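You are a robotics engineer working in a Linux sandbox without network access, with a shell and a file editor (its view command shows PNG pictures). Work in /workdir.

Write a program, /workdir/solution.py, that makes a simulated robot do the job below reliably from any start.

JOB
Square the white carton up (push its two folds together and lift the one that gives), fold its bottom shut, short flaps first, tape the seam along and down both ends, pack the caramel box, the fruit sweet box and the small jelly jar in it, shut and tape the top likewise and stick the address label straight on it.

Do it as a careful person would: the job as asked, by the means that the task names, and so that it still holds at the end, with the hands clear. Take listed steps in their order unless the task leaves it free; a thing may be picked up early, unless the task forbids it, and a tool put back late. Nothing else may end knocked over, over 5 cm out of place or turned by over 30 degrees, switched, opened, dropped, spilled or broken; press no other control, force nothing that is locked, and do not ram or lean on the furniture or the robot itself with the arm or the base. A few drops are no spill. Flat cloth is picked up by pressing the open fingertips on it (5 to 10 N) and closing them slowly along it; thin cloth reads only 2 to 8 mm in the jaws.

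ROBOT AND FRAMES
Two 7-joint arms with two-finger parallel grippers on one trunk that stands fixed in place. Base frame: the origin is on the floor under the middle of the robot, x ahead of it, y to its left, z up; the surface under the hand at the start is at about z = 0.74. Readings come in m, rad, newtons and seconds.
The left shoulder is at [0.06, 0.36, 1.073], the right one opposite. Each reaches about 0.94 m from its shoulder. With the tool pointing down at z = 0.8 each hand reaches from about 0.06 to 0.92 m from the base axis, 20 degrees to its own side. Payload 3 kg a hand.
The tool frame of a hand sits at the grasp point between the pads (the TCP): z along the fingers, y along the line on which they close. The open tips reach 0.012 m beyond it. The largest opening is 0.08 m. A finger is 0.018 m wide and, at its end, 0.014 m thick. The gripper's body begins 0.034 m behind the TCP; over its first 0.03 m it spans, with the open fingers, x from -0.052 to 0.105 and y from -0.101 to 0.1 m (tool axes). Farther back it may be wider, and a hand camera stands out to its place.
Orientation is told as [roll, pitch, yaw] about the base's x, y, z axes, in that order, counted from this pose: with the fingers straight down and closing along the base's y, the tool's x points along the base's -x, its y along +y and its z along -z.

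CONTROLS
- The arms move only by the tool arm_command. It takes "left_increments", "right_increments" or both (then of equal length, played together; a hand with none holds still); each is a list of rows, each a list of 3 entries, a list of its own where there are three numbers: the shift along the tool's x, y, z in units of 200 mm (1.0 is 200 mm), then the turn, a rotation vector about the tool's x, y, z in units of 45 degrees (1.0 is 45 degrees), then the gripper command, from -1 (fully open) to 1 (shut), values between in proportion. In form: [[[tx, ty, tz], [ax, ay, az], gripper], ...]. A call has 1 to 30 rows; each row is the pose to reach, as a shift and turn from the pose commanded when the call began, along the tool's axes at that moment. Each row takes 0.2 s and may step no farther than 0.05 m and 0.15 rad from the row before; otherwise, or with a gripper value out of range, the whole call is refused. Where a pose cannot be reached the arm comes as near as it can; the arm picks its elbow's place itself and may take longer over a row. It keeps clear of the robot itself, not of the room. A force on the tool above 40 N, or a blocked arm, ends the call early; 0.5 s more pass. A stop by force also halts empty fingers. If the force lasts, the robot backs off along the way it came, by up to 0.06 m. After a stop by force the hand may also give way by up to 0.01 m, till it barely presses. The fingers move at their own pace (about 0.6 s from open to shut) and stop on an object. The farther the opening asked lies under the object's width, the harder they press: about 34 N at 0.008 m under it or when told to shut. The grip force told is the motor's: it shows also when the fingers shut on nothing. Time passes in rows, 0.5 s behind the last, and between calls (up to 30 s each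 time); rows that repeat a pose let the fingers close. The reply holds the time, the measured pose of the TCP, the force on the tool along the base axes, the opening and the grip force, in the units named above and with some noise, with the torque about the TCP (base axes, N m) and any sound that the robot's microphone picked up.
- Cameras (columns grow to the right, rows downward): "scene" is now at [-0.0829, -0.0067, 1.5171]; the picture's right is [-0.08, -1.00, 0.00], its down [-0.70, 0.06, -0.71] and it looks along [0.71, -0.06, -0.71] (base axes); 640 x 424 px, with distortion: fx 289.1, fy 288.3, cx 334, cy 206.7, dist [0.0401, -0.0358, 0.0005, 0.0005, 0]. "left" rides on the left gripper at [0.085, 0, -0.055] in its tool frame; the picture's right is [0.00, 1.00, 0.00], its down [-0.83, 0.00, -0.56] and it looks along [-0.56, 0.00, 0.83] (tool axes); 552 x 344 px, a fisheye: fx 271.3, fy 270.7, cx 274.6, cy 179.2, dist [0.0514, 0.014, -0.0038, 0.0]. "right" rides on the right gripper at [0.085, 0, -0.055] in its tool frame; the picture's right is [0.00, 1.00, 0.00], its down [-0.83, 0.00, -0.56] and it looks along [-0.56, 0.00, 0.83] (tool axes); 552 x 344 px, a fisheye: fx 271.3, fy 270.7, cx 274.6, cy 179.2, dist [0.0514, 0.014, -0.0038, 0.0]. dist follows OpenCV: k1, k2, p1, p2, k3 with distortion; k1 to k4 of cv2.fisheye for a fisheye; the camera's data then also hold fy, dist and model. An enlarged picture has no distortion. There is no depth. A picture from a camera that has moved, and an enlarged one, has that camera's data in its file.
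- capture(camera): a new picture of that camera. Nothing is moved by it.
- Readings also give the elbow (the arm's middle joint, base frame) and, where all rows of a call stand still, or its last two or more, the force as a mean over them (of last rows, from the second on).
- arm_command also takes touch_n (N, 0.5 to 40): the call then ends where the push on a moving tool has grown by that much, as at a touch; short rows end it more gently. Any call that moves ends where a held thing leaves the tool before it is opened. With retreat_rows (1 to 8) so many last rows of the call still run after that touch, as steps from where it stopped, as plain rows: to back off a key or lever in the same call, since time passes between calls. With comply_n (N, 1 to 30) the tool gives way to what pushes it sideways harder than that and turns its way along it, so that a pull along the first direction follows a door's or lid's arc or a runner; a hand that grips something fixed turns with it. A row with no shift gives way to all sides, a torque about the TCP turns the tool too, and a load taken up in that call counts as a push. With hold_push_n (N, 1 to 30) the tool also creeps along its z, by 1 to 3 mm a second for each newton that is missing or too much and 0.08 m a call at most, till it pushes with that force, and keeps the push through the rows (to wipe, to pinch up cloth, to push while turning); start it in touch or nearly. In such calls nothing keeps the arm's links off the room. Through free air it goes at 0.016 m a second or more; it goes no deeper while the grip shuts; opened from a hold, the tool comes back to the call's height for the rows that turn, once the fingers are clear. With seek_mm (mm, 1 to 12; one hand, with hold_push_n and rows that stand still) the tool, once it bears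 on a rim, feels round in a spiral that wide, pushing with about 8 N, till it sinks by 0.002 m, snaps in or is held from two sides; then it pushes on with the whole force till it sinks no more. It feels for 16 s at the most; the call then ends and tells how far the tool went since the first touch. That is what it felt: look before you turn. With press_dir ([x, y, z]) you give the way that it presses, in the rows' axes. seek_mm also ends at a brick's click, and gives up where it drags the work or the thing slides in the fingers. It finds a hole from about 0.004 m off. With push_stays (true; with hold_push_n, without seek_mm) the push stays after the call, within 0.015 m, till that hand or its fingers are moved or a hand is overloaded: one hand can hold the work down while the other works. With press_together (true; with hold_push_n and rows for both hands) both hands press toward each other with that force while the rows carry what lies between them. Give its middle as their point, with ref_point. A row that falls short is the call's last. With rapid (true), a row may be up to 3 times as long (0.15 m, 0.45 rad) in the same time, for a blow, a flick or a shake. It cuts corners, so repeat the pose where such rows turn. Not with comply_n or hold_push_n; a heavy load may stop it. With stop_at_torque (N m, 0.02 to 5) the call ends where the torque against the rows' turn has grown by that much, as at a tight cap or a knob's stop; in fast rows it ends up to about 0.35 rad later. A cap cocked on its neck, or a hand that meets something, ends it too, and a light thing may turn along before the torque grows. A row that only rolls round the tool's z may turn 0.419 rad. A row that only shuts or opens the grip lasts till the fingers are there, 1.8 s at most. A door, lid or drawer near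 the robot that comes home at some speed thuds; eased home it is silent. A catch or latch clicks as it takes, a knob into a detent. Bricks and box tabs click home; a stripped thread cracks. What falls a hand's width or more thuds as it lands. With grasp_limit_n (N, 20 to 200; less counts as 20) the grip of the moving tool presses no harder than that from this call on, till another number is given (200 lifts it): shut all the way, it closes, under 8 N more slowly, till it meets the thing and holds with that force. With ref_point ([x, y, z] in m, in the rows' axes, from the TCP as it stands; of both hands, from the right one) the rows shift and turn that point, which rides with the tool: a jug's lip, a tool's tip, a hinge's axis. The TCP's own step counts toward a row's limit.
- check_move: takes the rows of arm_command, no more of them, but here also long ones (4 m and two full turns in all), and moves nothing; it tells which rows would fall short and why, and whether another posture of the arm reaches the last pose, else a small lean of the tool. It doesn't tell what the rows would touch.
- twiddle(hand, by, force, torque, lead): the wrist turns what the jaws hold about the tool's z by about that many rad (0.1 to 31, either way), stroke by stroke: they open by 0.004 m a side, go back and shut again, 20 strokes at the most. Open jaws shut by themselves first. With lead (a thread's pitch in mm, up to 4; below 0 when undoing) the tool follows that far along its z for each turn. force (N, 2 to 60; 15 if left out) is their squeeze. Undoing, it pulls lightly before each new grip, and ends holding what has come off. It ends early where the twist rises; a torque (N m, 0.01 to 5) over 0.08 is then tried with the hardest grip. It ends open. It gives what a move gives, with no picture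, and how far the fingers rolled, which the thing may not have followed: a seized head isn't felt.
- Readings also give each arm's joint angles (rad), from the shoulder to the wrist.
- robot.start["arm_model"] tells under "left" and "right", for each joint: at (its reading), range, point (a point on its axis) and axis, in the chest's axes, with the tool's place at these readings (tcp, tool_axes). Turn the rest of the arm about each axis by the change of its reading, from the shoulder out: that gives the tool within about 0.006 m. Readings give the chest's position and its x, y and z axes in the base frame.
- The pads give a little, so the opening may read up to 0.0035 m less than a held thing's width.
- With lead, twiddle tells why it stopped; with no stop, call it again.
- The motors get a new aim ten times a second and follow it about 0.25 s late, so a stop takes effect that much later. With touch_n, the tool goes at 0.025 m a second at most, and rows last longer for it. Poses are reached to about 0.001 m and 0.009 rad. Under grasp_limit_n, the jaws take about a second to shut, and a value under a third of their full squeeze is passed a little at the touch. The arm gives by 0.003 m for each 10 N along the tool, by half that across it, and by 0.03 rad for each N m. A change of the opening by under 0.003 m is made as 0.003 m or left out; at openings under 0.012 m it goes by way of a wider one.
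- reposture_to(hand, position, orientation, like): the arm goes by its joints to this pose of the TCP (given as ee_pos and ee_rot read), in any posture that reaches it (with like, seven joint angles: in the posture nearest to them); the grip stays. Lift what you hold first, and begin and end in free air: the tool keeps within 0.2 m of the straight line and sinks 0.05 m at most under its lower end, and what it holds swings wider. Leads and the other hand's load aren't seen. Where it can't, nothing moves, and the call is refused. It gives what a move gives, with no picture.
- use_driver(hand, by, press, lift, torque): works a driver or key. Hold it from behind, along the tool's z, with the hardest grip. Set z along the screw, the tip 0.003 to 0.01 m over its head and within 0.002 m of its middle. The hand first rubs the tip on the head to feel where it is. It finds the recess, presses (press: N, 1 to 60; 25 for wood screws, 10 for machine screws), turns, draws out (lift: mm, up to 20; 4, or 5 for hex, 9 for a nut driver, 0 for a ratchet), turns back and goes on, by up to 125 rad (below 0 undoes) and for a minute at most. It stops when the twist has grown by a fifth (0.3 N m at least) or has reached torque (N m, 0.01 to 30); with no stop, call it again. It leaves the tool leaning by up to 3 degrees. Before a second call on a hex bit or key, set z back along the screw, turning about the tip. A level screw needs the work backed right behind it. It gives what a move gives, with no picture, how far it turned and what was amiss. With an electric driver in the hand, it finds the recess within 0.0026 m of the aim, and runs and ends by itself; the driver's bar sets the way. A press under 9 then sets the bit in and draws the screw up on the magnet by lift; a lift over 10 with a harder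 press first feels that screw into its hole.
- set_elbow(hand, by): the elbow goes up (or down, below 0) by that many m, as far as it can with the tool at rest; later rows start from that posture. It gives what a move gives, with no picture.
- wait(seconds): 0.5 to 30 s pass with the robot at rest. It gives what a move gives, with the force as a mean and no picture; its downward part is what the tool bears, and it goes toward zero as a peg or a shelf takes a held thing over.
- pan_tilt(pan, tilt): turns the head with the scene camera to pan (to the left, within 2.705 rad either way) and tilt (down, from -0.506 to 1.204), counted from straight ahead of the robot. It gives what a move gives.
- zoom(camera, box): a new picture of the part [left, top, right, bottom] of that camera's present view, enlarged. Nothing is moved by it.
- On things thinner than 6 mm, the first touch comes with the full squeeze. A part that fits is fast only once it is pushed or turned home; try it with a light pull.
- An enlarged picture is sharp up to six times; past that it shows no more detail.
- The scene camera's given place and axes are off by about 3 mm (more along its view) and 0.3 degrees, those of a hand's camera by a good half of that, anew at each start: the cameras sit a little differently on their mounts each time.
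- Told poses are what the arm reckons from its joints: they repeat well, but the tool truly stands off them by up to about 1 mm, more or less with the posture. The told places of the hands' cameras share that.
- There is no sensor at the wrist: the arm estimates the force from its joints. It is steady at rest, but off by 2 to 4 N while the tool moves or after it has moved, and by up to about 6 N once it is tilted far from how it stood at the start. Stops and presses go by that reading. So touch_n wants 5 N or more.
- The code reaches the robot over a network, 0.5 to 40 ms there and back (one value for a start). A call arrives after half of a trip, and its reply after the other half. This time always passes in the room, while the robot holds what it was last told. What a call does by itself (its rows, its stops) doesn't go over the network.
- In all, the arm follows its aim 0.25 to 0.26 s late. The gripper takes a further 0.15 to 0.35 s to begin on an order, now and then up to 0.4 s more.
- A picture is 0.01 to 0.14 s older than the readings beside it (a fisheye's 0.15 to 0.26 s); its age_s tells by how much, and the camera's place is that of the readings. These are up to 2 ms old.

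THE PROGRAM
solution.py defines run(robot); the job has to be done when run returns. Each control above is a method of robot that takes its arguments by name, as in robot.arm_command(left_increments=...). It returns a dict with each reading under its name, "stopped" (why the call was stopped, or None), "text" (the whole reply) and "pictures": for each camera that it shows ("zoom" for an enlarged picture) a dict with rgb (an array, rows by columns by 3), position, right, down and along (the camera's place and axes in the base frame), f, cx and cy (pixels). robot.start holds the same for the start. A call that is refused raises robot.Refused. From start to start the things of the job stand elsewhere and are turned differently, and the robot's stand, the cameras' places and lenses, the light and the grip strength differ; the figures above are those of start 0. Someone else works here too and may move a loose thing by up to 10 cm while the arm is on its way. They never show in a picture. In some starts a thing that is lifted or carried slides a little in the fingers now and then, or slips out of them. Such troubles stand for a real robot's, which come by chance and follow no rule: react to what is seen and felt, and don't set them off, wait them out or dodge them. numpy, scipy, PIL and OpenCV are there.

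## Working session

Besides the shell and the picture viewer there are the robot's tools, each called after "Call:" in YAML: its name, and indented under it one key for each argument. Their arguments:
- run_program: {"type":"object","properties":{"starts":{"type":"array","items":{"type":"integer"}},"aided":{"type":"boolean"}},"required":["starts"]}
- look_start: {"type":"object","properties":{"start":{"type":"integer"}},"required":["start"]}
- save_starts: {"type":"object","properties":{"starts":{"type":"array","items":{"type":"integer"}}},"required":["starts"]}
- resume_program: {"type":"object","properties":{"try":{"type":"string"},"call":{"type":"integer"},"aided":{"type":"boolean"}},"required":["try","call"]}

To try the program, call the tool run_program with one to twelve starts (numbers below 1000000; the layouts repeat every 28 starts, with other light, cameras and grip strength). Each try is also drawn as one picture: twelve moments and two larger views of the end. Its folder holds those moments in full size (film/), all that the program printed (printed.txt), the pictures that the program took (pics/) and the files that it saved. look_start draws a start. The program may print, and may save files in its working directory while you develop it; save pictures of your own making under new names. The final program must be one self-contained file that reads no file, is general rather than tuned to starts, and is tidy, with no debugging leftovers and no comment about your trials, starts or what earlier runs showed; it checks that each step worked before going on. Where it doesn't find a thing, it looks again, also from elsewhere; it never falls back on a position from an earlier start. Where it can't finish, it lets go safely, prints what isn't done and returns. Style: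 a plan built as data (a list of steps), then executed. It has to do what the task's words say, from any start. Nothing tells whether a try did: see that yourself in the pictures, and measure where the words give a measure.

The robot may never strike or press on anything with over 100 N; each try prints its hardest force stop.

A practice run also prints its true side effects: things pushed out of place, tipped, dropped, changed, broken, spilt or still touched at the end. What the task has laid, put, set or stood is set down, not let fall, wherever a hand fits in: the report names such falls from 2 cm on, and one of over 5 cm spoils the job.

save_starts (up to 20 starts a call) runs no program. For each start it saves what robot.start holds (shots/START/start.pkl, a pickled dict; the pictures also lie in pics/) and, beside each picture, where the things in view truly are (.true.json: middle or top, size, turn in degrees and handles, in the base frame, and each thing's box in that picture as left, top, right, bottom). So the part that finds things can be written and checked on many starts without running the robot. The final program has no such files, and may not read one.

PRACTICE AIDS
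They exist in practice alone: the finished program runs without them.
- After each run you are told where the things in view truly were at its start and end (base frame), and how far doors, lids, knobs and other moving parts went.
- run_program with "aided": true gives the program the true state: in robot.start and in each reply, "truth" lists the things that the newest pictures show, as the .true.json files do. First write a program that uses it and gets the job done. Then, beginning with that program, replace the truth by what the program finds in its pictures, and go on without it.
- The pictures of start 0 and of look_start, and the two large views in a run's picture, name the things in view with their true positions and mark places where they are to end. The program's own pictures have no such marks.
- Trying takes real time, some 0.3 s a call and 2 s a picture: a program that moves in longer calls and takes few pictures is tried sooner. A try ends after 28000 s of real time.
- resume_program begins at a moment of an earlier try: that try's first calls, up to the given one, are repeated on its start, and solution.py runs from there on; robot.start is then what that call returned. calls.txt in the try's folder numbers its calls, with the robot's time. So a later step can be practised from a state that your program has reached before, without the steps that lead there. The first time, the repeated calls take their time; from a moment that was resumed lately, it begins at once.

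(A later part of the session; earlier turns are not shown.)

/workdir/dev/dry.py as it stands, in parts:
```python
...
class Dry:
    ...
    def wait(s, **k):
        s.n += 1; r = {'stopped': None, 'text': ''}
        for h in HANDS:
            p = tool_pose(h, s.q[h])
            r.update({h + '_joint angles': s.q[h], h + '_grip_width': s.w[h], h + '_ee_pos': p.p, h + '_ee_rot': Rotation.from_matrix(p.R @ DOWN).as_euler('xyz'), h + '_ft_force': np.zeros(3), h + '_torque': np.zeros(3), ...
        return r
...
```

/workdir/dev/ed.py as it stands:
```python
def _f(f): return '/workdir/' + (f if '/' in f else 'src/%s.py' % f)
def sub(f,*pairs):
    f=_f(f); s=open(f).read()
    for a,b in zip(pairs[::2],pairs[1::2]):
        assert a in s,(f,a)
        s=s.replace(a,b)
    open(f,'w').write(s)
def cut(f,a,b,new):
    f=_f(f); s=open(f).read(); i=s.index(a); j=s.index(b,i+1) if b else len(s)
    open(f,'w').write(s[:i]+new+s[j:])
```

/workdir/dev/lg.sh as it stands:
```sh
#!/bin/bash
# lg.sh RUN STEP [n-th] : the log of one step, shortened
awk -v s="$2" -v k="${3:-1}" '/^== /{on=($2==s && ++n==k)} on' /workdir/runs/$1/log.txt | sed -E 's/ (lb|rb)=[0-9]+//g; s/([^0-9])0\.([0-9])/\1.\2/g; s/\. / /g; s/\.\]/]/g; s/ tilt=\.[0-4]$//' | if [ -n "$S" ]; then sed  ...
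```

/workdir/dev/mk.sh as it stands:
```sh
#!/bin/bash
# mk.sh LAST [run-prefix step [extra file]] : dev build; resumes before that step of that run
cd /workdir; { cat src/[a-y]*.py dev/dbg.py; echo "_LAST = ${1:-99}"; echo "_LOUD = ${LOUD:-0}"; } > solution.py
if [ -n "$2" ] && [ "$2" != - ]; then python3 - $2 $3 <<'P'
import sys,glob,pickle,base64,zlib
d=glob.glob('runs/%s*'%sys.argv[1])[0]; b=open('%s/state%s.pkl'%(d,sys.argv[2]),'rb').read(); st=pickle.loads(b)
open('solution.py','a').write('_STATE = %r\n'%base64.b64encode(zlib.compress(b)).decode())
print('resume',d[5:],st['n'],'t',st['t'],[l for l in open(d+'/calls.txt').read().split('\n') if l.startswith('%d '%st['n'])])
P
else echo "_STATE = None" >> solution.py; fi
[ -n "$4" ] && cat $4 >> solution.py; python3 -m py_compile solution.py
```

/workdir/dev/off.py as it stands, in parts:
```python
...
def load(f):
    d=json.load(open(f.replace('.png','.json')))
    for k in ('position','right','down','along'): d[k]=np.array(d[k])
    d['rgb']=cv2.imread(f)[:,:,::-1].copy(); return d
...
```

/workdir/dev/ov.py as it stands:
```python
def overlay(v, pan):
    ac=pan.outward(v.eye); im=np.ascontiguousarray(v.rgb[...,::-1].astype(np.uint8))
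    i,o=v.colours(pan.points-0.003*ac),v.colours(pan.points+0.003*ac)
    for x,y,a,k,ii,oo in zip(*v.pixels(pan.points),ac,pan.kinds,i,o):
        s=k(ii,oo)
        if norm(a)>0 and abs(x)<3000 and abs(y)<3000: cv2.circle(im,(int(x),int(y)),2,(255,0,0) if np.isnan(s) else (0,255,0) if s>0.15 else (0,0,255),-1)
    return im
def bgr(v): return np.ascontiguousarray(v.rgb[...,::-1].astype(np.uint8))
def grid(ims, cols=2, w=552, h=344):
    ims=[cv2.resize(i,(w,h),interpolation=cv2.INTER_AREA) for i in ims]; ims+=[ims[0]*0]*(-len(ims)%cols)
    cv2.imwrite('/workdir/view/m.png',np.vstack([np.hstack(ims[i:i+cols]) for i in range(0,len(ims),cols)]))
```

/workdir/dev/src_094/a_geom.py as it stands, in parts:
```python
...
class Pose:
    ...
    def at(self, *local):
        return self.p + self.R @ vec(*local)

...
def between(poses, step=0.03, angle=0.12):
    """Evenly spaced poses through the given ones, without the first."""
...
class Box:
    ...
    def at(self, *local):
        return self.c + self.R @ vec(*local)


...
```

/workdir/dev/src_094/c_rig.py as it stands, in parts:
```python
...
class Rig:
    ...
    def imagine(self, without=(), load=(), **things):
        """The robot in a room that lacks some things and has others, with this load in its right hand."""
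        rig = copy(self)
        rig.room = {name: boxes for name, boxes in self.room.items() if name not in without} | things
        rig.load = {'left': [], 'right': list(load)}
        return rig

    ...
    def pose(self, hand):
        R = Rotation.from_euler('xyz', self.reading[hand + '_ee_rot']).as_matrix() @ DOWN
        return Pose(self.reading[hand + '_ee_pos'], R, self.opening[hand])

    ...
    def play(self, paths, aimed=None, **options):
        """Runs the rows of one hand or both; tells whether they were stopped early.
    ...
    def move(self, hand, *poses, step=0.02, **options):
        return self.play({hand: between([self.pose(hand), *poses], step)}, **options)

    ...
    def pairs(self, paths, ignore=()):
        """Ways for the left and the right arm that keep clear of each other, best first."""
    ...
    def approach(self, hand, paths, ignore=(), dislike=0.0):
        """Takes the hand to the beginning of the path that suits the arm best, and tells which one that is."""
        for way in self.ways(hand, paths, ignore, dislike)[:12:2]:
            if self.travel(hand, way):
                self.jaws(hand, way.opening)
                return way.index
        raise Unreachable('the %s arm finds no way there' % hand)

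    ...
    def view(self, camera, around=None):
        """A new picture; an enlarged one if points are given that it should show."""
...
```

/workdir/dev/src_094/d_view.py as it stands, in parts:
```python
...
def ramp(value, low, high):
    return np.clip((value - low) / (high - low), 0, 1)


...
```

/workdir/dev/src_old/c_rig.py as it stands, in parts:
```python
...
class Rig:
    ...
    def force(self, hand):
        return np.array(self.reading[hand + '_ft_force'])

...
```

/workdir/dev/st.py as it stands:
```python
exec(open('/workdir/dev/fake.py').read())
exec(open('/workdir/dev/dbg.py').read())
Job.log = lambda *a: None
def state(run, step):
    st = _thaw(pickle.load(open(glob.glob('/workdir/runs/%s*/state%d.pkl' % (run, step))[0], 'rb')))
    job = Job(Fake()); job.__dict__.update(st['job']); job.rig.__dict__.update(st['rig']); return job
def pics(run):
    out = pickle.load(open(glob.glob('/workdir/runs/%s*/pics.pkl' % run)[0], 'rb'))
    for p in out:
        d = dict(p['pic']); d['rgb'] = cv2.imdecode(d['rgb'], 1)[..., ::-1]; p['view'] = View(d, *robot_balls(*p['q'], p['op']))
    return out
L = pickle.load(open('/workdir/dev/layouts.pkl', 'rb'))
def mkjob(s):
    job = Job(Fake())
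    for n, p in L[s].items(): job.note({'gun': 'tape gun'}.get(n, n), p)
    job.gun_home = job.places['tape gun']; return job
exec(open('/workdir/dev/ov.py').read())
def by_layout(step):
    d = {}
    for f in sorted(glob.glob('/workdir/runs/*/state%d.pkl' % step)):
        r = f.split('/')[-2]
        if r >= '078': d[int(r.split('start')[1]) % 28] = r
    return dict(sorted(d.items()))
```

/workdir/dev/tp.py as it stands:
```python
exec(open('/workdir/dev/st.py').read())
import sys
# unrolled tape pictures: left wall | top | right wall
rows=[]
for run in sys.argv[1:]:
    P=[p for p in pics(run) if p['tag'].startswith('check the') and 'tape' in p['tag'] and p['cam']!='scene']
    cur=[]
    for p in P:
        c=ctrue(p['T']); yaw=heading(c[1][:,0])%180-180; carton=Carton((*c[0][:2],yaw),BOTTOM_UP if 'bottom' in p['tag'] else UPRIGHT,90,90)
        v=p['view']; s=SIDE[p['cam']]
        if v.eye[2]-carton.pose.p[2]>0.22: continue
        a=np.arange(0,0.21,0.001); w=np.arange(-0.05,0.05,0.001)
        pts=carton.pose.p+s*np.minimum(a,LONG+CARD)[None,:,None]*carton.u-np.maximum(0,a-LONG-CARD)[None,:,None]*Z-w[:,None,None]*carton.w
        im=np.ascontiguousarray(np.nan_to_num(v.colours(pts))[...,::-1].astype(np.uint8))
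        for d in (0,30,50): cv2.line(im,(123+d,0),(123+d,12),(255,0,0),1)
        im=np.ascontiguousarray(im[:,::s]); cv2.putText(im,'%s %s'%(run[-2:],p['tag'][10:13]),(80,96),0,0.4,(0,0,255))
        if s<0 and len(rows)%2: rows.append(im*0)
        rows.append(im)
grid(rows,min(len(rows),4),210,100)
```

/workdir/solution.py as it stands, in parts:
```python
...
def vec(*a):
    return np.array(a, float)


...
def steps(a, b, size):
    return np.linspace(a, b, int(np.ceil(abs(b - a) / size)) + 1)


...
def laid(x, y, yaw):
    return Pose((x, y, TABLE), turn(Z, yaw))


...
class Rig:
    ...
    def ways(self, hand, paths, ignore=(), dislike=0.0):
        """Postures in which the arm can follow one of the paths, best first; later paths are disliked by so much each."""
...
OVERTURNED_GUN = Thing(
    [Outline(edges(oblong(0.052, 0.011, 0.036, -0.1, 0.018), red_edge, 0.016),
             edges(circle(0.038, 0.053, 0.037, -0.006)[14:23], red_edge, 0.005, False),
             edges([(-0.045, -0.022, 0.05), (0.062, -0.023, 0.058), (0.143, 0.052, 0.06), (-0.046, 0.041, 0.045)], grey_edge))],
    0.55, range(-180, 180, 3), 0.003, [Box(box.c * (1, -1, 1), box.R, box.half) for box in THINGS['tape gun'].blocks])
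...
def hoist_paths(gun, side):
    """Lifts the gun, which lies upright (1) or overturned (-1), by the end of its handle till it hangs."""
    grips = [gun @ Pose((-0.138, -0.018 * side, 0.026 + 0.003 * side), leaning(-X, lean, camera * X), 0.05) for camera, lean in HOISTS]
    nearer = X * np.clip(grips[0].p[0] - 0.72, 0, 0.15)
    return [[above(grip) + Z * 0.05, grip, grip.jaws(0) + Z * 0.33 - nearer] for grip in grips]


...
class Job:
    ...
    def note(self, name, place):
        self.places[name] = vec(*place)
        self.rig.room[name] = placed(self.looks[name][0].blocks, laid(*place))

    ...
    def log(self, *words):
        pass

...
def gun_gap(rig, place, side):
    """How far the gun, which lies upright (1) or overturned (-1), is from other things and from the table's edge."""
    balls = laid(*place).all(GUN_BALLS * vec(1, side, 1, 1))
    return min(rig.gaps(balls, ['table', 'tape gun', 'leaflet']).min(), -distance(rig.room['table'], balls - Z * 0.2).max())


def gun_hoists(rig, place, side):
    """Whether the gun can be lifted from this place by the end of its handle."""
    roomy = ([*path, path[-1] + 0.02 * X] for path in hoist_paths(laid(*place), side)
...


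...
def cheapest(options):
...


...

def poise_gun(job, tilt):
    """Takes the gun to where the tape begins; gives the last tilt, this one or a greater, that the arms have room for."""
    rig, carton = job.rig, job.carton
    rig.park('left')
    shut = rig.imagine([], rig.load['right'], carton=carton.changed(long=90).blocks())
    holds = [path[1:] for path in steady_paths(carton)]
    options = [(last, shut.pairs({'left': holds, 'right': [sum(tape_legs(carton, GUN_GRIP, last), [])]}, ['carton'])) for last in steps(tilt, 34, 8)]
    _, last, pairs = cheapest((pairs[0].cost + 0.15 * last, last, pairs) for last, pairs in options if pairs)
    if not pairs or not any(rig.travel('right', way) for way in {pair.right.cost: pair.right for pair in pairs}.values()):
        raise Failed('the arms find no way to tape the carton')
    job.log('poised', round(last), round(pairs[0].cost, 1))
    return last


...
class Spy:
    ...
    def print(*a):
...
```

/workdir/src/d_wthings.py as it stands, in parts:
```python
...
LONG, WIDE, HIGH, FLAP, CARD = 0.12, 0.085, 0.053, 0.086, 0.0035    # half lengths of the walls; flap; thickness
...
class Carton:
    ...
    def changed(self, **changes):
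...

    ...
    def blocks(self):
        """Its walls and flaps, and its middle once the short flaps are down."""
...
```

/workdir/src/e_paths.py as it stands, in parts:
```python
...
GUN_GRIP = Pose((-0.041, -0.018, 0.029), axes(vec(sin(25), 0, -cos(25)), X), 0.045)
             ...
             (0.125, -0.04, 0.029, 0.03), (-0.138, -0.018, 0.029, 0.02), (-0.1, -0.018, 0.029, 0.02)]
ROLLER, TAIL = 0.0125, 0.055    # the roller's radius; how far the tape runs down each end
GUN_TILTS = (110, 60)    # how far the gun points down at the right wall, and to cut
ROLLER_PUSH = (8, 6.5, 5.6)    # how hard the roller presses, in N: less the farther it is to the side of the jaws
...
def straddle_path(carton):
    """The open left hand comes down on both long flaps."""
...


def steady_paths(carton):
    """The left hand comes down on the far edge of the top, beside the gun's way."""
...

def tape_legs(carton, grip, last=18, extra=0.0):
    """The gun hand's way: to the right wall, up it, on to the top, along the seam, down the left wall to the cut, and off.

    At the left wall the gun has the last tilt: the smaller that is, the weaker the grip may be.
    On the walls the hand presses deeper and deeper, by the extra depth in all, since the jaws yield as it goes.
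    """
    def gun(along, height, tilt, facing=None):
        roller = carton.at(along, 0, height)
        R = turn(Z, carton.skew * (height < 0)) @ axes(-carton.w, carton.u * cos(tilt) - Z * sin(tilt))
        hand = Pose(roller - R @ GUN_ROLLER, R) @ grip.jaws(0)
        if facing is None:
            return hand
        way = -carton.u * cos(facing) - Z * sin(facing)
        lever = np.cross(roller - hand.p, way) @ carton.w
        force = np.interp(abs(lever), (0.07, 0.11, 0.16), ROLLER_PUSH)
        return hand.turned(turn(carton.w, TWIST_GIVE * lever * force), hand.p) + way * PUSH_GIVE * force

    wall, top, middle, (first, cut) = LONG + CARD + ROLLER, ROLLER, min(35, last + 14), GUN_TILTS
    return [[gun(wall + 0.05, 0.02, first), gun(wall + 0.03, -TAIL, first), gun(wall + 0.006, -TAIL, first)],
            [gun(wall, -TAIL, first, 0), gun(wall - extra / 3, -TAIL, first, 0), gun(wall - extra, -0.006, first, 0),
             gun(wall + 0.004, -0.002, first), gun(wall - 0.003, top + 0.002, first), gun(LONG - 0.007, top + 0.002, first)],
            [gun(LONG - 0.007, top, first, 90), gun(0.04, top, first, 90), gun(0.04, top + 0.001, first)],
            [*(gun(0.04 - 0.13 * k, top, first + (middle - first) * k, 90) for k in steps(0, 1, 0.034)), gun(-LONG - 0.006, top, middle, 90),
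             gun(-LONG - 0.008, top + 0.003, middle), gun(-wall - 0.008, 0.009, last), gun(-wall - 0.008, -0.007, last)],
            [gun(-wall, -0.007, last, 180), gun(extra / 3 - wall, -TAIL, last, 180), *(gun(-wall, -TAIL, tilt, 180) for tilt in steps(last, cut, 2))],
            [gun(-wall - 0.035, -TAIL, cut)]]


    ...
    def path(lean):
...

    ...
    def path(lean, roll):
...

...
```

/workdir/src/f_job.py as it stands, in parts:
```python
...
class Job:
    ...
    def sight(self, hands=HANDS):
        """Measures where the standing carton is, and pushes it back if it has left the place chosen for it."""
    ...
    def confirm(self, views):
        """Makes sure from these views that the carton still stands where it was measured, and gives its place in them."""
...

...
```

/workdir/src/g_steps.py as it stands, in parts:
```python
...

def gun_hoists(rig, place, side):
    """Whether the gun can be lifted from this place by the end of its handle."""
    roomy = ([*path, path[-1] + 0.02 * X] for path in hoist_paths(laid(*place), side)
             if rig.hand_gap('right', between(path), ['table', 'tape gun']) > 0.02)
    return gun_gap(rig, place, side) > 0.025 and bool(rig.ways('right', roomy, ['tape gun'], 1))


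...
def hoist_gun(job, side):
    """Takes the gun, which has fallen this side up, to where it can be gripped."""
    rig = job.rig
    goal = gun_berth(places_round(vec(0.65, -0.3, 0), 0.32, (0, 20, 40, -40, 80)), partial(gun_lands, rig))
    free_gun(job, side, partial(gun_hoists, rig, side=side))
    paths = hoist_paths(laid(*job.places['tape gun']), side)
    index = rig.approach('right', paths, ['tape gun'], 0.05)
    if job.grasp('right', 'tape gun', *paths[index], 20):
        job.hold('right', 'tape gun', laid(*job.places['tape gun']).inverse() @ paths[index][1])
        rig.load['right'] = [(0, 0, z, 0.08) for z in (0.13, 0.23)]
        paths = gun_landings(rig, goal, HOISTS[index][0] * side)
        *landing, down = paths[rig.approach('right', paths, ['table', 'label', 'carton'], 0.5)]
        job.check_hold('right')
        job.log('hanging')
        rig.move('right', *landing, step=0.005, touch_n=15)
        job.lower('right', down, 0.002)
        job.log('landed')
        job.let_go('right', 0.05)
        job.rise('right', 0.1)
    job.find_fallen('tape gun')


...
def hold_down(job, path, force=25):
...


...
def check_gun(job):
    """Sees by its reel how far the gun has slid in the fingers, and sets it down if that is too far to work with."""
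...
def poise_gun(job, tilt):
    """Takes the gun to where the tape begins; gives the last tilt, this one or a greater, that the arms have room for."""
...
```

View /workdir/view/m.png

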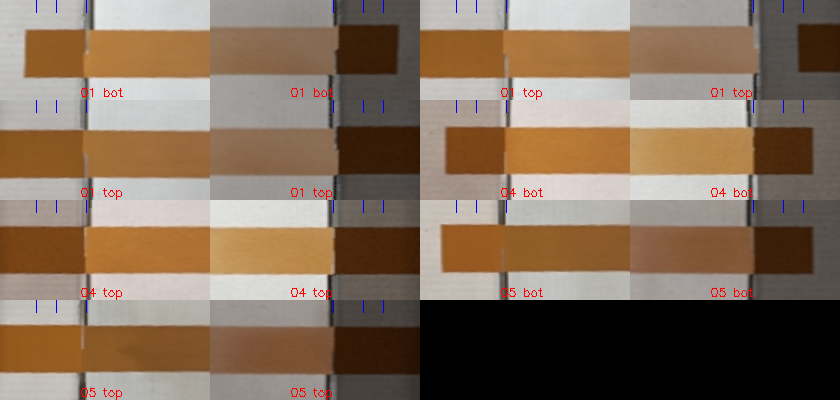

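```bash
cd /workdir && export OMP_NUM_THREADS=1; echo "TAIL = 0.046" > /tmp/x3.py; dev/mk.sh 24 098_start101 22 /tmp/x3.py; echo "_TRIES = 1" >> solution.py; W=140 dev/lg.sh 098_start101 11 | sed -n 2,14p; cat > /tmp/a.py <<'E'
exec(open('/workdir/dev/st.py').read())
job=state('098_start103',10); rig=job.rig
job.looks['tape gun']=[OVERTURNED_GUN]
for pl in ([0.781,-0.261,-179.04],[0.785,-0.258,180.7],[0.77,-0.261,-179.04],[0.75,-0.261,-179.04],[0.72,-0.261,-179.04]):
    job.note('tape gun',pl)
    print(pl,gun_hoists(rig,vec(*pl),-1),[(w.index,round(w.cost,1)) for w in rig.ways('right',hoist_paths(laid(*pl),-1),['tape gun'],0.05)[:3]], round(gun_gap(rig,vec(*pl),-1),3))
E
python3 /tmp/a.py
```

```text
resume 098_start101 421 t 936.9 ['421 936.9 s arm_command']
#197 sight [.678 .06 ] [-53.8 -1.9 0 -.1 -1.5 -4.2] .89 ERR -2,-3/-.4 bb=41 fb=42 th=88.5 c=[.68 .062 .879] yaw=-53.4
#201 poised 12 1.8 F [0 0 3] [-0 -1 -4] bb=41 fb=42 th=88.5 c=[.68 .062 .879] yaw=-53.3
#205 confirm [.677 .067] [-51.4 -3.8 0 -.8 -3.7 -3 ] .69 ERR -3,4/2.0 bb=41 fb=42 th=88.5 c=[.68 .062 .879] yaw=-53.4
#206 in hand -.0003 .001 1.0 F [0 0 1] [-2 -1 -4] bb=41 fb=42 th=88.5 c=[.68 .062 .879] yaw=-53.4
#208 held rol [186 -1 20] w=22.0 G=21 M=.00 off [-1 -1 -1] F [-3 -1 21] [-1 -1 -5] th=88.3 c=[.681 .062 .879] yaw=-53.2
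  SOUND #210 rip
#210 bear .001 rol [134 -0 -53] w=22.2 G=21 M=-.52 off [-1 0 -0] F [-4 -1 25] [ 4 -1 -5] th=88.3 c=[.681 .063 .879] yaw=-53.3
  SOUND #211 rip
#211 rolled [112 14] -.2 rol [112 1 14] w=22.0 G=21 M=-.06 off [ 1 -1 -0] F [-3 -1 25] [ 1 -0 -3] th=88.3 c=[.681 .063 .879] yaw=-53.3
  SOUND #212 rip
#212 bear -.0001 rol [113 1 12] w=22.0 G=21 M=.52 off [ 1 -1 -1] F [-3 -0 25] [ 2 -1 3] th=88.3 c=[.681 .063 .879] yaw=-53.3
  SOUND #213 rip, rip, rip
#213 rolled [39 13] .0 rol [39 0 13] w=22.0 G=21 M=-.03 off [ 1 -1 0] F [-4 -1 26] [ 2 -2 -4] th=88.3 c=[.681 .063 .879] yaw=-53.3
[0.781, -0.261, -179.04] False [] 0.044
[0.785, -0.258, 180.7] False [] 0.047
[0.77, -0.261, -179.04] True [(2, np.float64(0.9)), (2, np.float64(0.9)), (2, np.float64(0.9))] 0.045
[0.75, -0.261, -179.04] True [(2, np.float64(0.6)), (2, np.float64(0.6)), (2, np.float64(0.6))] 0.047
[0.72, -0.261, -179.04] True [(2, np.float64(0.6)), (2, np.float64(0.6)), (2, np.float64(0.6))] 0.05
```

Call:
resume_program:
  try: "098_start101"
  call: 421
  aided: true

```text
start 101: the program ran to its end; ended at 1087 s after 68 calls; force stops 0; side effects: none; picture: runs/099_start101/film.png
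truly, at the start (base frame, m): white carton middle [0.686, -0.137, 0.742], turned -103.0 degrees; caramel box middle [0.67, 0.121, 0.757], turned 141.0 degrees; white carton inside top [0.64, -0.127, 0.828], turned -103.0 degrees; fruit sweet box middle [0.848, 0.104, 0.755], turned -26.0 degrees; small jelly jar middle [0.922, 0.194, 0.769], turned -104.0 degrees; address label middle [0.652, -0.645, 0.815], turned -93.0 degrees; white carton back bottom flap middle [0.554, -0.282, 0.752], turned to 0.0 degrees (shut 90.0, open 0.0); white carton right bottom flap middle [0.551, -0.317, 0.745], turned to -0.0 degrees (shut 90.0, open 0.0); white carton back wall middle [0.648, -0.303, 0.752], turned to 178.0 degrees (shut 90.0, open 0.0); white carton front bottom flap middle [0.592, -0.116, 0.742], turned to 0.0 degrees (shut 90.0, open 0.0); white carton left bottom flap middle [0.603, -0.083, 0.749], turned to 0.0 degrees (shut 90.0, open 0.0); white carton back top flap middle [0.742, -0.324, 0.752], turned to 0.0 degrees (shut 90.0, open 0.0); white carton left wall middle [0.693, -0.103, 0.749], turned to 2.0 degrees (shut 90.0, open 0.0); white carton front top flap middle [0.78, -0.159, 0.742], turned to 0.0 degrees (shut 90.0, open 0.0)
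truly, at the end (base frame, m): white carton middle [0.752, 0.115, 0.795], turned -55.0 degrees; address label middle [0.652, -0.645, 0.815], turned -93.0 degrees
truly, parts that move: white carton back bottom flap turns from 90 (shut) to 0 (open) degrees: 0 at the start, -2.7 to 90.4 on the way, 90.1 at the end; white carton right bottom flap turns from 90 (shut) to 0 (open) degrees: -0 at the start, -0 to 150.7 on the way, 89.7 at the end; white carton back wall turns from 90 (shut) to 0 (open) degrees: 178 at the start, 45 to 178 on the way, 91.7 at the end; white carton front bottom flap turns from 90 (shut) to 0 (open) degrees: 0 at the start, 0 to 90.6 on the way, 90.1 at the end; white carton left bottom flap turns from 90 (shut) to 0 (open) degrees: 0 at the start, 0 to 162 on the way, 89.9 at the end; white carton back top flap turns from 90 (shut) to 0 (open) degrees: 0 at the start, 0 to 90.5 on the way, 90.4 at the end; white carton left wall turns from 90 (shut) to 0 (open) degrees: 2 at the start, 2 to 135 on the way, 88.3 at the end; white carton front top flap turns from 90 (shut) to 0 (open) degrees: 0 at the start, -0.1 to 90.4 on the way, 90.4 at the end
FAILED 24 #484 the tape does not cover the seam and both ends []
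GAVE UP
END #489 real 276
```

```bash
cd /workdir && export OMP_NUM_THREADS=1; W=110 dev/lg.sh 099_start101 22 | tail -24; python3 dev/tp.py 099_start101
```

```text
#437 held rol [186 -0 20] w=22.0 G=21 M=.11 off [-1 -1 -3] F [-3 -2 19] [ 1 -1 -4] lt=95 rt=95 th=88.3 c=[.683
#439 bear .0029 rol [133 1 -44] w=22.0 G=21 M=-.64 off [-1 -1 -2] F [-5 -1 24] [ 4 -0 -5] lt=95 rt=95 th=88.3 
  SOUND #440 rip
#440 bear .0034 rol [130 1 -44] w=22.4 G=21 M=-.70 off [-1 1 -2] F [-6 -1 24] [ 4 -1 -5] lt=95 rt=95 th=88.3 c
#441 rolled [110 14] -.0 rol [110 0 14] w=22.0 G=21 M=.13 off [ 1 -1 -2] F [-5 -1 24] [ 2 -2 -6] lt=95 rt=95 t
  SOUND #442 snap, rip
#442 bear .0002 rol [112 0 11] w=22.2 G=21 M=.69 off [ 1 -1 -1] F [-5 -1 24] [ 2 -1 2] lt=95 rt=95 th=88.3 c=[
  SOUND #443 rip, rip
#443 rolled [37 13] .1 rol [36 0 13] w=22.0 G=21 M=.18 off [ 1 -1 -1] F [-6 -2 26] [ 1 -1 -5] lt=95 rt=95 th=8
#448 steady 1 1.2 .0191 F [3 4 1] [ 1 -2 -6] lt=95 rt=95 th=88.3 c=[.683 .063 .795] yaw=-54.7
  SOUND #451 rip, rip, rip
#451 rolled [-5 9] .1 rol [-5 -0 13] w=22.0 G=21 M=.18 off [ 0 -1 -0] F [-4 -3 24] [ 2 -2 8] lt=95 rt=95 th=88
  SOUND #452 rip, rip
#452 rolled [-53 7] -.9 rol [-50 1 11] w=22.2 G=21 M=-.66 off [-0 -0 -0] F [-4 -3 24] [-1 -2 3] lt=95 rt=95 th
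  SOUND #453 rip, rip
#453 rolled [-96 4] -.8 rol [-95 -0 7] w=22.4 G=21 M=-.72 off [-1 1 -0] F [-1 -2 24] [-2 -3 2] lt=95 rt=95 th=
  SOUND #454 rip
#454 rolled [-147 -7] .1 rol [-148 -1 -8] w=22.0 G=21 M=.34 off [ 0 -1 0] F [-2 -2 25] [-4 -3 -2] lt=95 rt=95 
  SOUND #455 rip
#455 bear .0016 rol [-138 -1 -5] w=22.0 G=21 M=.52 off [ 0 -1 -1] F [-2 -2 24] [-7 -2 -4] lt=95 rt=95 th=88.3 
  SOUND #456 rip
#456 rolled [-131 -42] .5 rol [-133 0 -43] w=22.6 G=21 M=.36 off [ 1 -3 -1] F [-2 -2 25] [-5 -2 -5] lt=95 rt=9
  SOUND #457 snap
#457 rolled [-128 -44] .6 rol [-132 0 -44] w=23.2 G=21 M=.63 off [ 1 -3 -1] F [-2 -2 24] [-6 -2 -3] lt=95 rt=9
```

View /workdir/view/m.png

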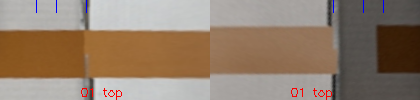

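```bash
cd /workdir && export OMP_NUM_THREADS=1; python3 - <<'E'
exec(open('/workdir/dev/ed.py').read())
sub('g_steps','''def gun_hoists(rig, place, side):
    """Whether the gun can be lifted from this place by the end of its handle."""
    roomy = ([*path, path[-1] + 0.02 * X] for''','''def gun_hoists(rig, place, side, play):
    """Whether the gun can be lifted from this place by the end of its handle, with so much reach to spare."""
    roomy = ([path[1] + play * X, *path, path[-1] + play * X] for''',"partial(gun_hoists, rig, side=side)","partial(gun_hoists, rig, side=side, play=0.02 + 0.012 * job.tries)")
E
cat > /tmp/x3.py <<'E'
TAIL = 0.046
def extra(job):
    rig = job.rig
    job.sight(['left'])
    carton, u, weak = job.carton, job.carton.u, ramp(rig.reading['right_grasp_force'], 34, 22)
    last = poise_gun(job, 26 - 14 * weak)
    rig.approach('left', [straddle_path(carton)], ['carton'])
    job.confirm([rig.view('left'), rig.view('scene')])
    check_gun(job)
    legs = tape_legs(carton, job.held['right'][1], last, 0.002 + 0.007 * weak + 0.002 * job.tries)
    hold_down(job, straddle_path(carton))
    rig.move('right', *legs[0], step=0.005, touch_n=12)
    def rep(tag):
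        rig.reading = rig.robot.wait(seconds=2); print(' ', tag, job.gunlog(), (rig.force('right') @ carton.pose.R).round(1))
    rep('free')
    aimed = rig.pose('right')
    def go(dz, d):
        nonlocal aimed
        goal = legs[1][0] + Z * dz - u * d
        rig.play({'right': between([aimed, goal], 0.003) + [goal]}, aimed); aimed = goal
        rep('%.0f %.0f' % (dz * 1000, d * 1000))
    for d in (-0.006, -0.003, 0, 0.003): go(0, d)
    rig.view('right'); rig.view('scene'); rig.view('scene', [carton.at(LONG, 0, -0.03) + 0.07 * vec(*s) for s in product((1, -1), repeat=3)])
    for dz in (0.016, 0.036):
        for d in (0.003, 0.007, 0.011, 0.016, 0.022): go(dz, d)
        rig.view('right')
E
LOUD=1 dev/mk.sh 0 098_start101 22 /tmp/x3.py
```

```text
resume 098_start101 421 t 936.9 ['421 936.9 s arm_command']
```

Call:
resume_program:
  try: "098_start101"
  call: 421
  aided: true

```text
start 101: the program ran to its end; ended at 1023 s after 51 calls; force stops 0; side effects: gift carton back top is still touched; gift carton front top is still touched; gift gun is still touched; picture: runs/100_start101/film.png
truly, at the start (base frame, m): white carton middle [0.686, -0.137, 0.742], turned -103.0 degrees; caramel box middle [0.67, 0.121, 0.757], turned 141.0 degrees; white carton inside top [0.64, -0.127, 0.828], turned -103.0 degrees; fruit sweet box middle [0.848, 0.104, 0.755], turned -26.0 degrees; small jelly jar middle [0.922, 0.194, 0.769], turned -104.0 degrees; address label middle [0.652, -0.645, 0.815], turned -93.0 degrees; white carton back bottom flap middle [0.554, -0.282, 0.752], turned to 0.0 degrees (shut 90.0, open 0.0); white carton right bottom flap middle [0.551, -0.317, 0.745], turned to -0.0 degrees (shut 90.0, open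 0.0); white carton back wall middle [0.648, -0.303, 0.752], turned to 178.0 degrees (shut 90.0, open 0.0); white carton front bottom flap middle [0.592, -0.116, 0.742], turned to 0.0 degrees (shut 90.0, open 0.0); white carton left bottom flap middle [0.603, -0.083, 0.749], turned to 0.0 degrees (shut 90.0, open 0.0); white carton back top flap middle [0.742, -0.324, 0.752], turned to 0.0 degrees (shut 90.0, open 0.0); white carton left wall middle [0.693, -0.103, 0.749], turned to 2.0 degrees (shut 90.0, open 0.0); white carton front top flap middle [0.78, -0.159, 0.742], turned to 0.0 degrees (shut 90.0, open 0.0)
truly, at the end (base frame, m): white carton middle [0.752, 0.115, 0.795], turned -55.0 degrees; caramel box middle [0.729, 0.062, 0.763], turned -145.0 degrees; small jelly jar middle [0.65, 0.023, 0.774], turned 171.0 degrees; address label middle [0.652, -0.645, 0.815], turned -93.0 degrees; white carton left top flap middle [0.638, 0.128, 0.841], turned to 94.7 degrees (shut 90.0, open 0.0); red tape gun middle [0.807, -0.112, 0.954], turned 121.0 degrees; white carton left wall middle [0.612, 0.162, 0.795], turned to 88.3 degrees (shut 90.0, open 0.0); white carton front top flap middle [0.717, 0.09, 0.848], turned to 90.4 degrees (shut 90.0, open 0.0); white carton back top flap middle [0.648, 0.036, 0.848], turned to 90.4 degrees (shut 90.0, open 0.0); white carton back wall middle [0.613, 0.011, 0.795], turned to 91.7 degrees (shut 90.0, open 0.0); white carton right top flap middle [0.727, -0.002, 0.84], turned to 95.2 degrees (shut 90.0, open 0.0); white carton right bottom flap middle [0.727, -0.002, 0.745], turned to 89.7 degrees (shut 90.0, open 0.0); white carton right wall middle [0.753, -0.037, 0.795], turned to 88.3 degrees (shut 90.0, open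 0.0); leaflet middle [1.079, -0.333, 0.873], turned -104.0 degrees
truly, parts that move: white carton back bottom flap turns from 90 (shut) to 0 (open) degrees: 0 at the start, 0 to 0 on the way, 0 at the end; white carton right bottom flap turns from 90 (shut) to 0 (open) degrees: -0 at the start, -0 to 89.9 on the way, 89.7 at the end; white carton back wall turns from 90 (shut) to 0 (open) degrees: 178 at the start, 91.7 to 178 on the way, 91.7 at the end; white carton front bottom flap turns from 90 (shut) to 0 (open) degrees: 0 at the start, 0 to 0 on the way, 0 at the end; white carton left bottom flap turns from 90 (shut) to 0 (open) degrees: 0 at the start, 0 to 0 on the way, 0 at the end; white carton back top flap turns from 90 (shut) to 0 (open) degrees: 0 at the start, 0 to 90.4 on the way, 90.4 at the end; white carton left wall turns from 90 (shut) to 0 (open) degrees: 2 at the start, 2 to 88.3 on the way, 88.3 at the end; white carton front top flap turns from 90 (shut) to 0 (open) degrees: 0 at the start, 0 to 90.4 on the way, 90.4 at the end
#425 sight [0.681 0.06 ] [-55. 1.3 -0. -0.3 -3.8 -2.5] 0.94 ERR -1,-3/-0.2 bt=41 ft=43 lt=95 rt=95 th=88.3 c=[0.682 0.063 0.795] yaw=-54.8 tilt=0.0
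#430 poised 12 2.1 F [-2. 0. 0.] [ 1. -2. -3.] bt=41 ft=43 lt=95 rt=95 th=88.3 c=[0.683 0.063 0.795] yaw=-54.8 tilt=0.1
#434 confirm [0.68 0.064] [-54.8 3.1 0. -1. -6. -2.4] 0.64 ERR -3,1/-0.0 bt=41 ft=43 lt=95 rt=95 th=88.3 c=[0.683 0.063 0.795] yaw=-54.7 tilt=0.0
#435 in hand -0.0 -0.0012 1.0 F [-0. 2. 0.] [-1. -2. -3.] bt=41 ft=43 lt=95 rt=95 th=88.3 c=[0.683 0.063 0.795] yaw=-54.7 tilt=0.0
  free rol [142.  -0. -46.] w=22.0 G=21 M=0.15 off [-1. -0. -3.] [ 1.5 -2.4 -5.8]
  0 -6 rol [135.   0. -44.] w=22.0 G=21 M=-0.18 off [-1. -1. -3.] [ 2.3 -1.8 -6.5]
  0 -3 rol [134.   1. -43.] w=22.0 G=22 M=-0.33 off [-0. -1. -2.] [ 4.8 -1.7 -6.3]
  SOUND #444 rip
  0 0 rol [131.   0. -43.] w=22.4 G=21 M=-0.47 off [-1.  0. -2.] [ 5.2 -1.5 -6. ]
  0 3 rol [128.   0. -43.] w=22.6 G=21 M=-0.43 off [-1.  1. -2.] [ 6.3 -1.1 -5.4]
  16 3 rol [128.   0. -27.] w=22.6 G=21 M=-0.47 off [-1.  1. -3.] [ 4.9 -2.1 -4.3]
  SOUND #453 rip
  16 7 rol [125.   0. -27.] w=23.0 G=21 M=-0.65 off [-1.  2. -2.] [ 6.  -1.6 -3.9]
  !SLIP #456 red tape gun [ 36. -18.  19.] [ 35. -21.  19.] 120.0 92
  16 11 rol [121.   1. -27.] w=23.6 G=21 M=-0.59 off [-2.  3. -3.] [ 4.4 -3.7 -3.9]
  16 16 rol [116.   1. -27.] w=24.1 G=21 M=-0.63 off [-2.  4. -2.] [ 4.1 -3.7 -3.9]
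  SOUND #460 rip
  16 22 rol [111.   1. -27.] w=25.1 G=21 M=-0.47 off [-2.  5. -2.] [ 4.7 -1.6 -3.4]
  36 3 rol [125.  -0.  -7.] w=23.2 G=21 M=-0.15 off [ 0.  2. -2.] [ 2.  -2.7 -4.8]
  36 7 rol [125.  -0.  -8.] w=23.2 G=21 M=-0.56 off [ 1.  2. -2.] [ 4.8 -2.9 -4.6]
  SOUND #466 rip
  36 11 rol [121.  -0.  -7.] w=23.6 G=21 M=-0.67 off [ 1.  3. -2.] [ 4.8 -1.8 -4.6]
  SOUND #468 rip
  36 16 rol [116.   0.  -7.] w=24.3 G=21 M=-0.46 off [ 0.  4. -2.] [ 4.5 -2.8 -3.7]
  !SLIP #470 red tape gun [ 35. -21.  19.] [ 36. -24.  19.] 120.0 92
  36 22 rol [111.   1.  -7.] w=25.3 G=21 M=-0.51 off [-0.  5. -2.] [ 4.9 -2.7 -4.4]
END #472 real 185
```

```bash
cd /workdir && export OMP_NUM_THREADS=1; python3 - <<'E'
exec(open('/workdir/dev/ed.py').read())
sub('e_paths',"def tape_legs(carton, grip, last=18, extra=0.0):","def tape_legs(carton, grip, first=110, last=18, extra=0.0):",
"    At the left wall the gun has the last tilt: the smaller that is, the weaker the grip may be.","    At the walls the gun has the first and the last tilt: the farther these lie apart, the weaker the grip may be.",
"wall, top, middle, (first, cut) =","wall, top, middle, (onto, cut) =",
'''gun(wall - 0.003, top + 0.002, first), gun(LONG - 0.007, top + 0.002, first)],
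            [gun(LONG - 0.007, top, first, 90), gun(0.04, top, first, 90), gun(0.04, top + 0.001, first)],
            [*(gun(0.04 - 0.13 * k, top, first + (middle - first) * k, 90)''','''gun(wall - 0.003, top + 0.002, onto), gun(LONG - 0.007, top + 0.002, onto)],
            [gun(LONG - 0.007, top, onto, 90), gun(0.04, top, onto, 90), gun(0.04, top + 0.001, onto)],
            [*(gun(0.04 - 0.13 * k, top, onto + (middle - onto) * k, 90)''',
"# how far the gun points down at the right wall, and to cut","# how far the gun points down as it comes on to the top, and to cut",
"ROLLER, TAIL = 0.0125, 0.055    # the roller's radius; how far the tape runs down each end","ROLLER, TAIL = 0.0125, 0.047    # the roller's radius; how far it runs down each end")
E
cat > /tmp/a.py <<'E'
exec(open('/workdir/dev/st.py').read())
import sys
step=int(sys.argv[1])
for l,r in by_layout(step).items():
    job=state(r,step); rig,carton=job.rig,job.carton
    shut = rig.imagine([], rig.load['right'], carton=carton.changed(long=90).blocks())
    holds = [path[1:] for path in steady_paths(carton)]
    out=[]
    for last in (12,26):
      for first in (110,118,126):
        p=shut.pairs({'left': holds, 'right': [sum(tape_legs(carton, GUN_GRIP, first, last), [])]}, ['carton'])
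        out.append('%4.1f'%p[0].cost if p else '  - ')
    print(step,'%2d'%l,*out)
E
python3 /tmp/a.py 11 > /tmp/o1 & python3 /tmp/a.py 22 > /tmp/o2; wait; paste /tmp/o1 /tmp/o2
```

```text
11  0  3.1  2.8  2.8  1.9  1.9  1.9	22  0  1.6  1.6  1.8  1.5  1.5  1.7
11  1  2.5  2.2  2.2  2.6  2.8  2.8	22  1  3.0  3.1  4.4  1.7  1.6  2.9
11  2  3.4  3.4  3.9  1.9  2.0  2.5	22  2  1.6  2.0  2.4  1.6  2.0  2.4
11  3  2.3  2.3  2.3  1.9  1.9  2.0	22  3  2.0  2.1  2.2  1.5  1.5  1.6
11  4  1.9  2.0  2.4  1.9  1.9  2.3	22  4  2.1  2.6  3.0  2.0  2.5  3.0
11  5  2.0  2.0  2.5  1.7  1.7  2.2	22  5  1.7  2.3   -   1.7  2.3   - 
11  6  2.6  2.6  2.9  2.0  2.0  2.3	22  6  1.9  1.9  2.0  1.5  1.5  1.6
11  7  1.8  1.8  2.1  1.6  1.6  1.9	22  7  1.5  1.7  2.4  1.5  2.0  2.7
11  8  2.9  2.9  3.0  1.9  1.9  2.1	22  8   -    -    -   1.9  2.1  2.7
11  9  2.3  2.3  2.6  1.9  2.0  2.2	22  9  1.5  1.5  1.7  1.5  1.5  1.7
11 10  2.0  2.0  2.4  1.7  1.7  2.2	22 10  1.5  1.7  2.4  1.5  1.6  2.4
11 11  3.1  3.2  3.6  1.9  2.0  2.4	22 11  1.6  1.8  2.4  1.8  1.7  2.3
11 12  1.9  2.0  2.3  1.8  1.8  2.2	22 12  1.5  2.0  2.6  1.5  2.0  2.6
11 13  2.0  2.0  2.0  1.9  1.9  1.9	22 13  1.5  1.6  2.2  1.5  1.5  2.2
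11 14  2.0  2.0  2.5  1.8  1.8  2.2	22 14  1.5  2.1  2.9  1.6  2.1  2.8
11 15  1.5  1.6  2.1  1.5  1.6  2.2	22 15  1.6  2.1  2.8  1.7  2.3  3.0
11 16  2.0  2.0  2.4  1.6  1.6  2.0	22 16  1.5  1.5  1.7  1.5  1.5  1.6
11 17  1.8  2.1  2.5  1.8  2.1  2.5	22 17  2.1  2.7  3.2  2.1  2.7  3.2
11 18  1.8  2.2  2.5  1.6  1.9  2.3	22 18  2.0  2.5   -   2.2  2.7   - 
11 19  2.7  2.7  2.8  1.9  1.9  2.0	22 19  1.6  2.2  2.6  1.6  2.2  2.6
11 20  2.7  2.4  2.4  2.0  2.0  2.0	22 20  1.9  1.9  2.3  1.8  1.5  1.9
11 21  2.3  2.3  2.6  1.5  1.7  1.9	22 21  1.7  1.8  3.0  1.8  1.7  2.8
11 22  2.0  2.2  2.7  1.5  1.6  2.2	22 22  1.5  1.8  2.4  1.7  1.8  2.3
11 23  1.9  2.0  2.0  1.9  1.9  2.0	22 23  1.5  1.8  1.9  1.5  1.7  1.8
11 24  1.9  2.0  2.3  1.5  1.6  1.9	22 24  1.5  2.0  2.5  1.6  2.0  2.5
11 25  1.9  2.0  2.4  1.7  1.8  2.2	22 25  1.6  1.8  2.4  1.7  1.8  2.4
11 26  1.9  2.0  2.4  1.5  1.6  2.0	22 26  1.5  2.1  2.4  1.5  2.1  2.4
11 27  1.9  2.0  2.4  1.9  2.1  2.5	22 27  2.1  2.3  2.9  2.1  2.2  2.9
```

```bash
cd /workdir && export OMP_NUM_THREADS=1; python3 - <<'E'
exec(open('/workdir/dev/ed.py').read())
sub('g_steps','''def poise_gun(job, tilt):
    """Takes the gun to where the tape begins; gives the last tilt, this one or a greater, that the arms have room for."""''',
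'''def poise_gun(job, weak):
    """Takes the gun to where the tape begins; gives the tilts at the walls that suit so weak a grip, as far as the arms have room."""''',
'''    options = [(last, shut.pairs({'left': holds, 'right': [sum(tape_legs(carton, GUN_GRIP, last), [])]}, ['carton'])) for last in steps(tilt, 34, 8)]
    _, last, pairs = cheapest((pairs[0].cost + 0.15 * last, last, pairs) for last, pairs in options if pairs)''',
'''    options = [(tilts, shut.pairs({'left': holds, 'right': [sum(tape_legs(carton, GUN_GRIP, *tilts), [])]}, ['carton']))
               for tilts in product(np.arange(110, 111 + 14 * weak, 7), steps(26 - 14 * weak, 34, 8))]
    _, tilts, pairs = cheapest((pairs[0].cost - 0.15 * np.ptp(tilts), tilts, pairs) for tilts, pairs in options if pairs)''',
"job.log('poised', round(last), round(pairs[0].cost, 1))\n    return last","job.log('poised', np.round(tilts), round(pairs[0].cost, 1))\n    return tilts",
"    last = poise_gun(job, 26 - 14 * weak)","    tilts = poise_gun(job, weak)",
"job.held['right'][1], last, 0.002","job.held['right'][1], *tilts, 0.002")
E
dev/mk.sh 24 098_start101 22; echo "_TRIES = 1" >> solution.py
```

```text
resume 098_start101 421 t 936.9 ['421 936.9 s arm_command']
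```

Call:
resume_program:
  try: "098_start101"
  call: 421
  aided: true

```text
start 101: the program ran to its end; ended at 1023 s after 42 calls; force stops 0; side effects: none; picture: runs/101_start101/film.png
truly, at the start (base frame, m): white carton middle [0.686, -0.137, 0.742], turned -103.0 degrees; caramel box middle [0.67, 0.121, 0.757], turned 141.0 degrees; white carton inside top [0.64, -0.127, 0.828], turned -103.0 degrees; fruit sweet box middle [0.848, 0.104, 0.755], turned -26.0 degrees; small jelly jar middle [0.922, 0.194, 0.769], turned -104.0 degrees; address label middle [0.652, -0.645, 0.815], turned -93.0 degrees; white carton back bottom flap middle [0.554, -0.282, 0.752], turned to 0.0 degrees (shut 90.0, open 0.0); white carton right bottom flap middle [0.551, -0.317, 0.745], turned to -0.0 degrees (shut 90.0, open 0.0); white carton back wall middle [0.648, -0.303, 0.752], turned to 178.0 degrees (shut 90.0, open 0.0); white carton front bottom flap middle [0.592, -0.116, 0.742], turned to 0.0 degrees (shut 90.0, open 0.0); white carton left bottom flap middle [0.603, -0.083, 0.749], turned to 0.0 degrees (shut 90.0, open 0.0); white carton back top flap middle [0.742, -0.324, 0.752], turned to 0.0 degrees (shut 90.0, open 0.0); white carton left wall middle [0.693, -0.103, 0.749], turned to 2.0 degrees (shut 90.0, open 0.0); white carton front top flap middle [0.78, -0.159, 0.742], turned to 0.0 degrees (shut 90.0, open 0.0)
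truly, at the end (base frame, m): white carton middle [0.752, 0.115, 0.795], turned -55.0 degrees; caramel box middle [0.729, 0.062, 0.763], turned -145.0 degrees; small jelly jar middle [0.65, 0.023, 0.774], turned 171.0 degrees; address label middle [0.652, -0.645, 0.815], turned -93.0 degrees
truly, parts that move: white carton back bottom flap turns from 90 (shut) to 0 (open) degrees: 0 at the start, 0 to 0 on the way, 0 at the end; white carton right bottom flap turns from 90 (shut) to 0 (open) degrees: -0 at the start, -0 to 89.9 on the way, 89.8 at the end; white carton back wall turns from 90 (shut) to 0 (open) degrees: 178 at the start, 91.7 to 178 on the way, 91.7 at the end; white carton front bottom flap turns from 90 (shut) to 0 (open) degrees: 0 at the start, 0 to 0 on the way, 0 at the end; white carton left bottom flap turns from 90 (shut) to 0 (open) degrees: 0 at the start, 0 to 0 on the way, 0 at the end; white carton back top flap turns from 90 (shut) to 0 (open) degrees: 0 at the start, 0 to 90.5 on the way, 90.5 at the end; white carton left wall turns from 90 (shut) to 0 (open) degrees: 2 at the start, 2 to 88.3 on the way, 88.3 at the end; white carton front top flap turns from 90 (shut) to 0 (open) degrees: 0 at the start, 0 to 90.4 on the way, 90.4 at the end
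FAILED 22 #445 the left hand finds no hold ['change_hold']
GAVE UP
END #463 real 163
```

```bash
cd /workdir && export OMP_NUM_THREADS=1; W=110 dev/lg.sh 101_start101 22 | head -16; python3 dev/tp.py 101_start101
```

```text
== 22 tape the top #422 t=938 real 0
#425 sight [.681 .059] [-55.1 1.5 -0 -.1 -3.1 -2.4] .95 ERR -1,-4/-.3 bt=41 ft=43 lt=95 rt=95 th=88.3 c=[.682 
#430 poised [124 12] 3.1 F [0 1 2] [-1 -0 -3] bt=41 ft=43 lt=95 rt=95 th=88.3 c=[.683 .063 .795] yaw=-54.8
#434 confirm [.681 .064] [-54.1 3.2 -0 -.7 -9.2 -1.9] .60 ERR -1,1/.7 bt=41 ft=43 lt=95 rt=95 th=88.3 c=[.683 
#435 in hand -.0001 -.0015 1.0 F [1 1 2] [ 1 -2 -1] bt=41 ft=43 lt=95 rt=95 th=88.3 c=[.683 .063 .795] yaw=-54
#437 held rol [186 -0 20] w=22.0 G=21 M=-.06 off [-1 -1 -2] F [-0 3 20] [ 1 -2 -2] lt=95 rt=95 th=88.3 c=[.683
  SOUND #439 rip
#439 bear .0031 rol [133 0 -43] w=22.0 G=21 M=-.44 off [-1 -0 -2] F [-1 2 24] [ 4 -3 -4] lt=95 rt=95 th=88.3 c
#440 bear .004 rol [130 1 -43] w=22.4 G=21 M=-.55 off [-1 1 -2] F [-2 2 24] [ 5 -2 -4] lt=95 rt=95 th=88.3 c=[
  SOUND #441 rip
#441 rolled [121 14] .3 rol [121 0 15] w=22.0 G=21 M=.17 off [ 1 -1 -2] F [-0 2 24] [ 1 -2 -5] lt=95 rt=95 th=
#442 rolled [109 14] .3 rol [109 0 15] w=22.0 G=21 M=.05 off [ 2 -2 -2] F [-1 1 24] [ 1 -1 -4] lt=95 rt=95 th=
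  SOUND #443 rip
#443 bear -.0001 rol [111 1 12] w=22.0 G=21 M=.68 off [ 2 -1 -2] F [-1 2 24] [ 2 -1 2] lt=95 rt=95 th=88.3 c=[
  SOUND #444 rip, rip
#444 rolled [36 13] .1 rol [36 -0 13] w=22.0 G=21 M=.06 off [ 2 -1 -2] F [-1 2 24] [ 1 -2 -3] lt=95 rt=95 th=8Traceback (most recent call last):
  File "/workdir/dev/tp.py", line 19, in <module>
    grid(rows,min(len(rows),4),210,100)
    ~~~~^^^^^^^^^^^^^^^^^^^^^^^^^^^^^^^
  File "<string>", line 10, in grid
IndexError: list index out of range
```

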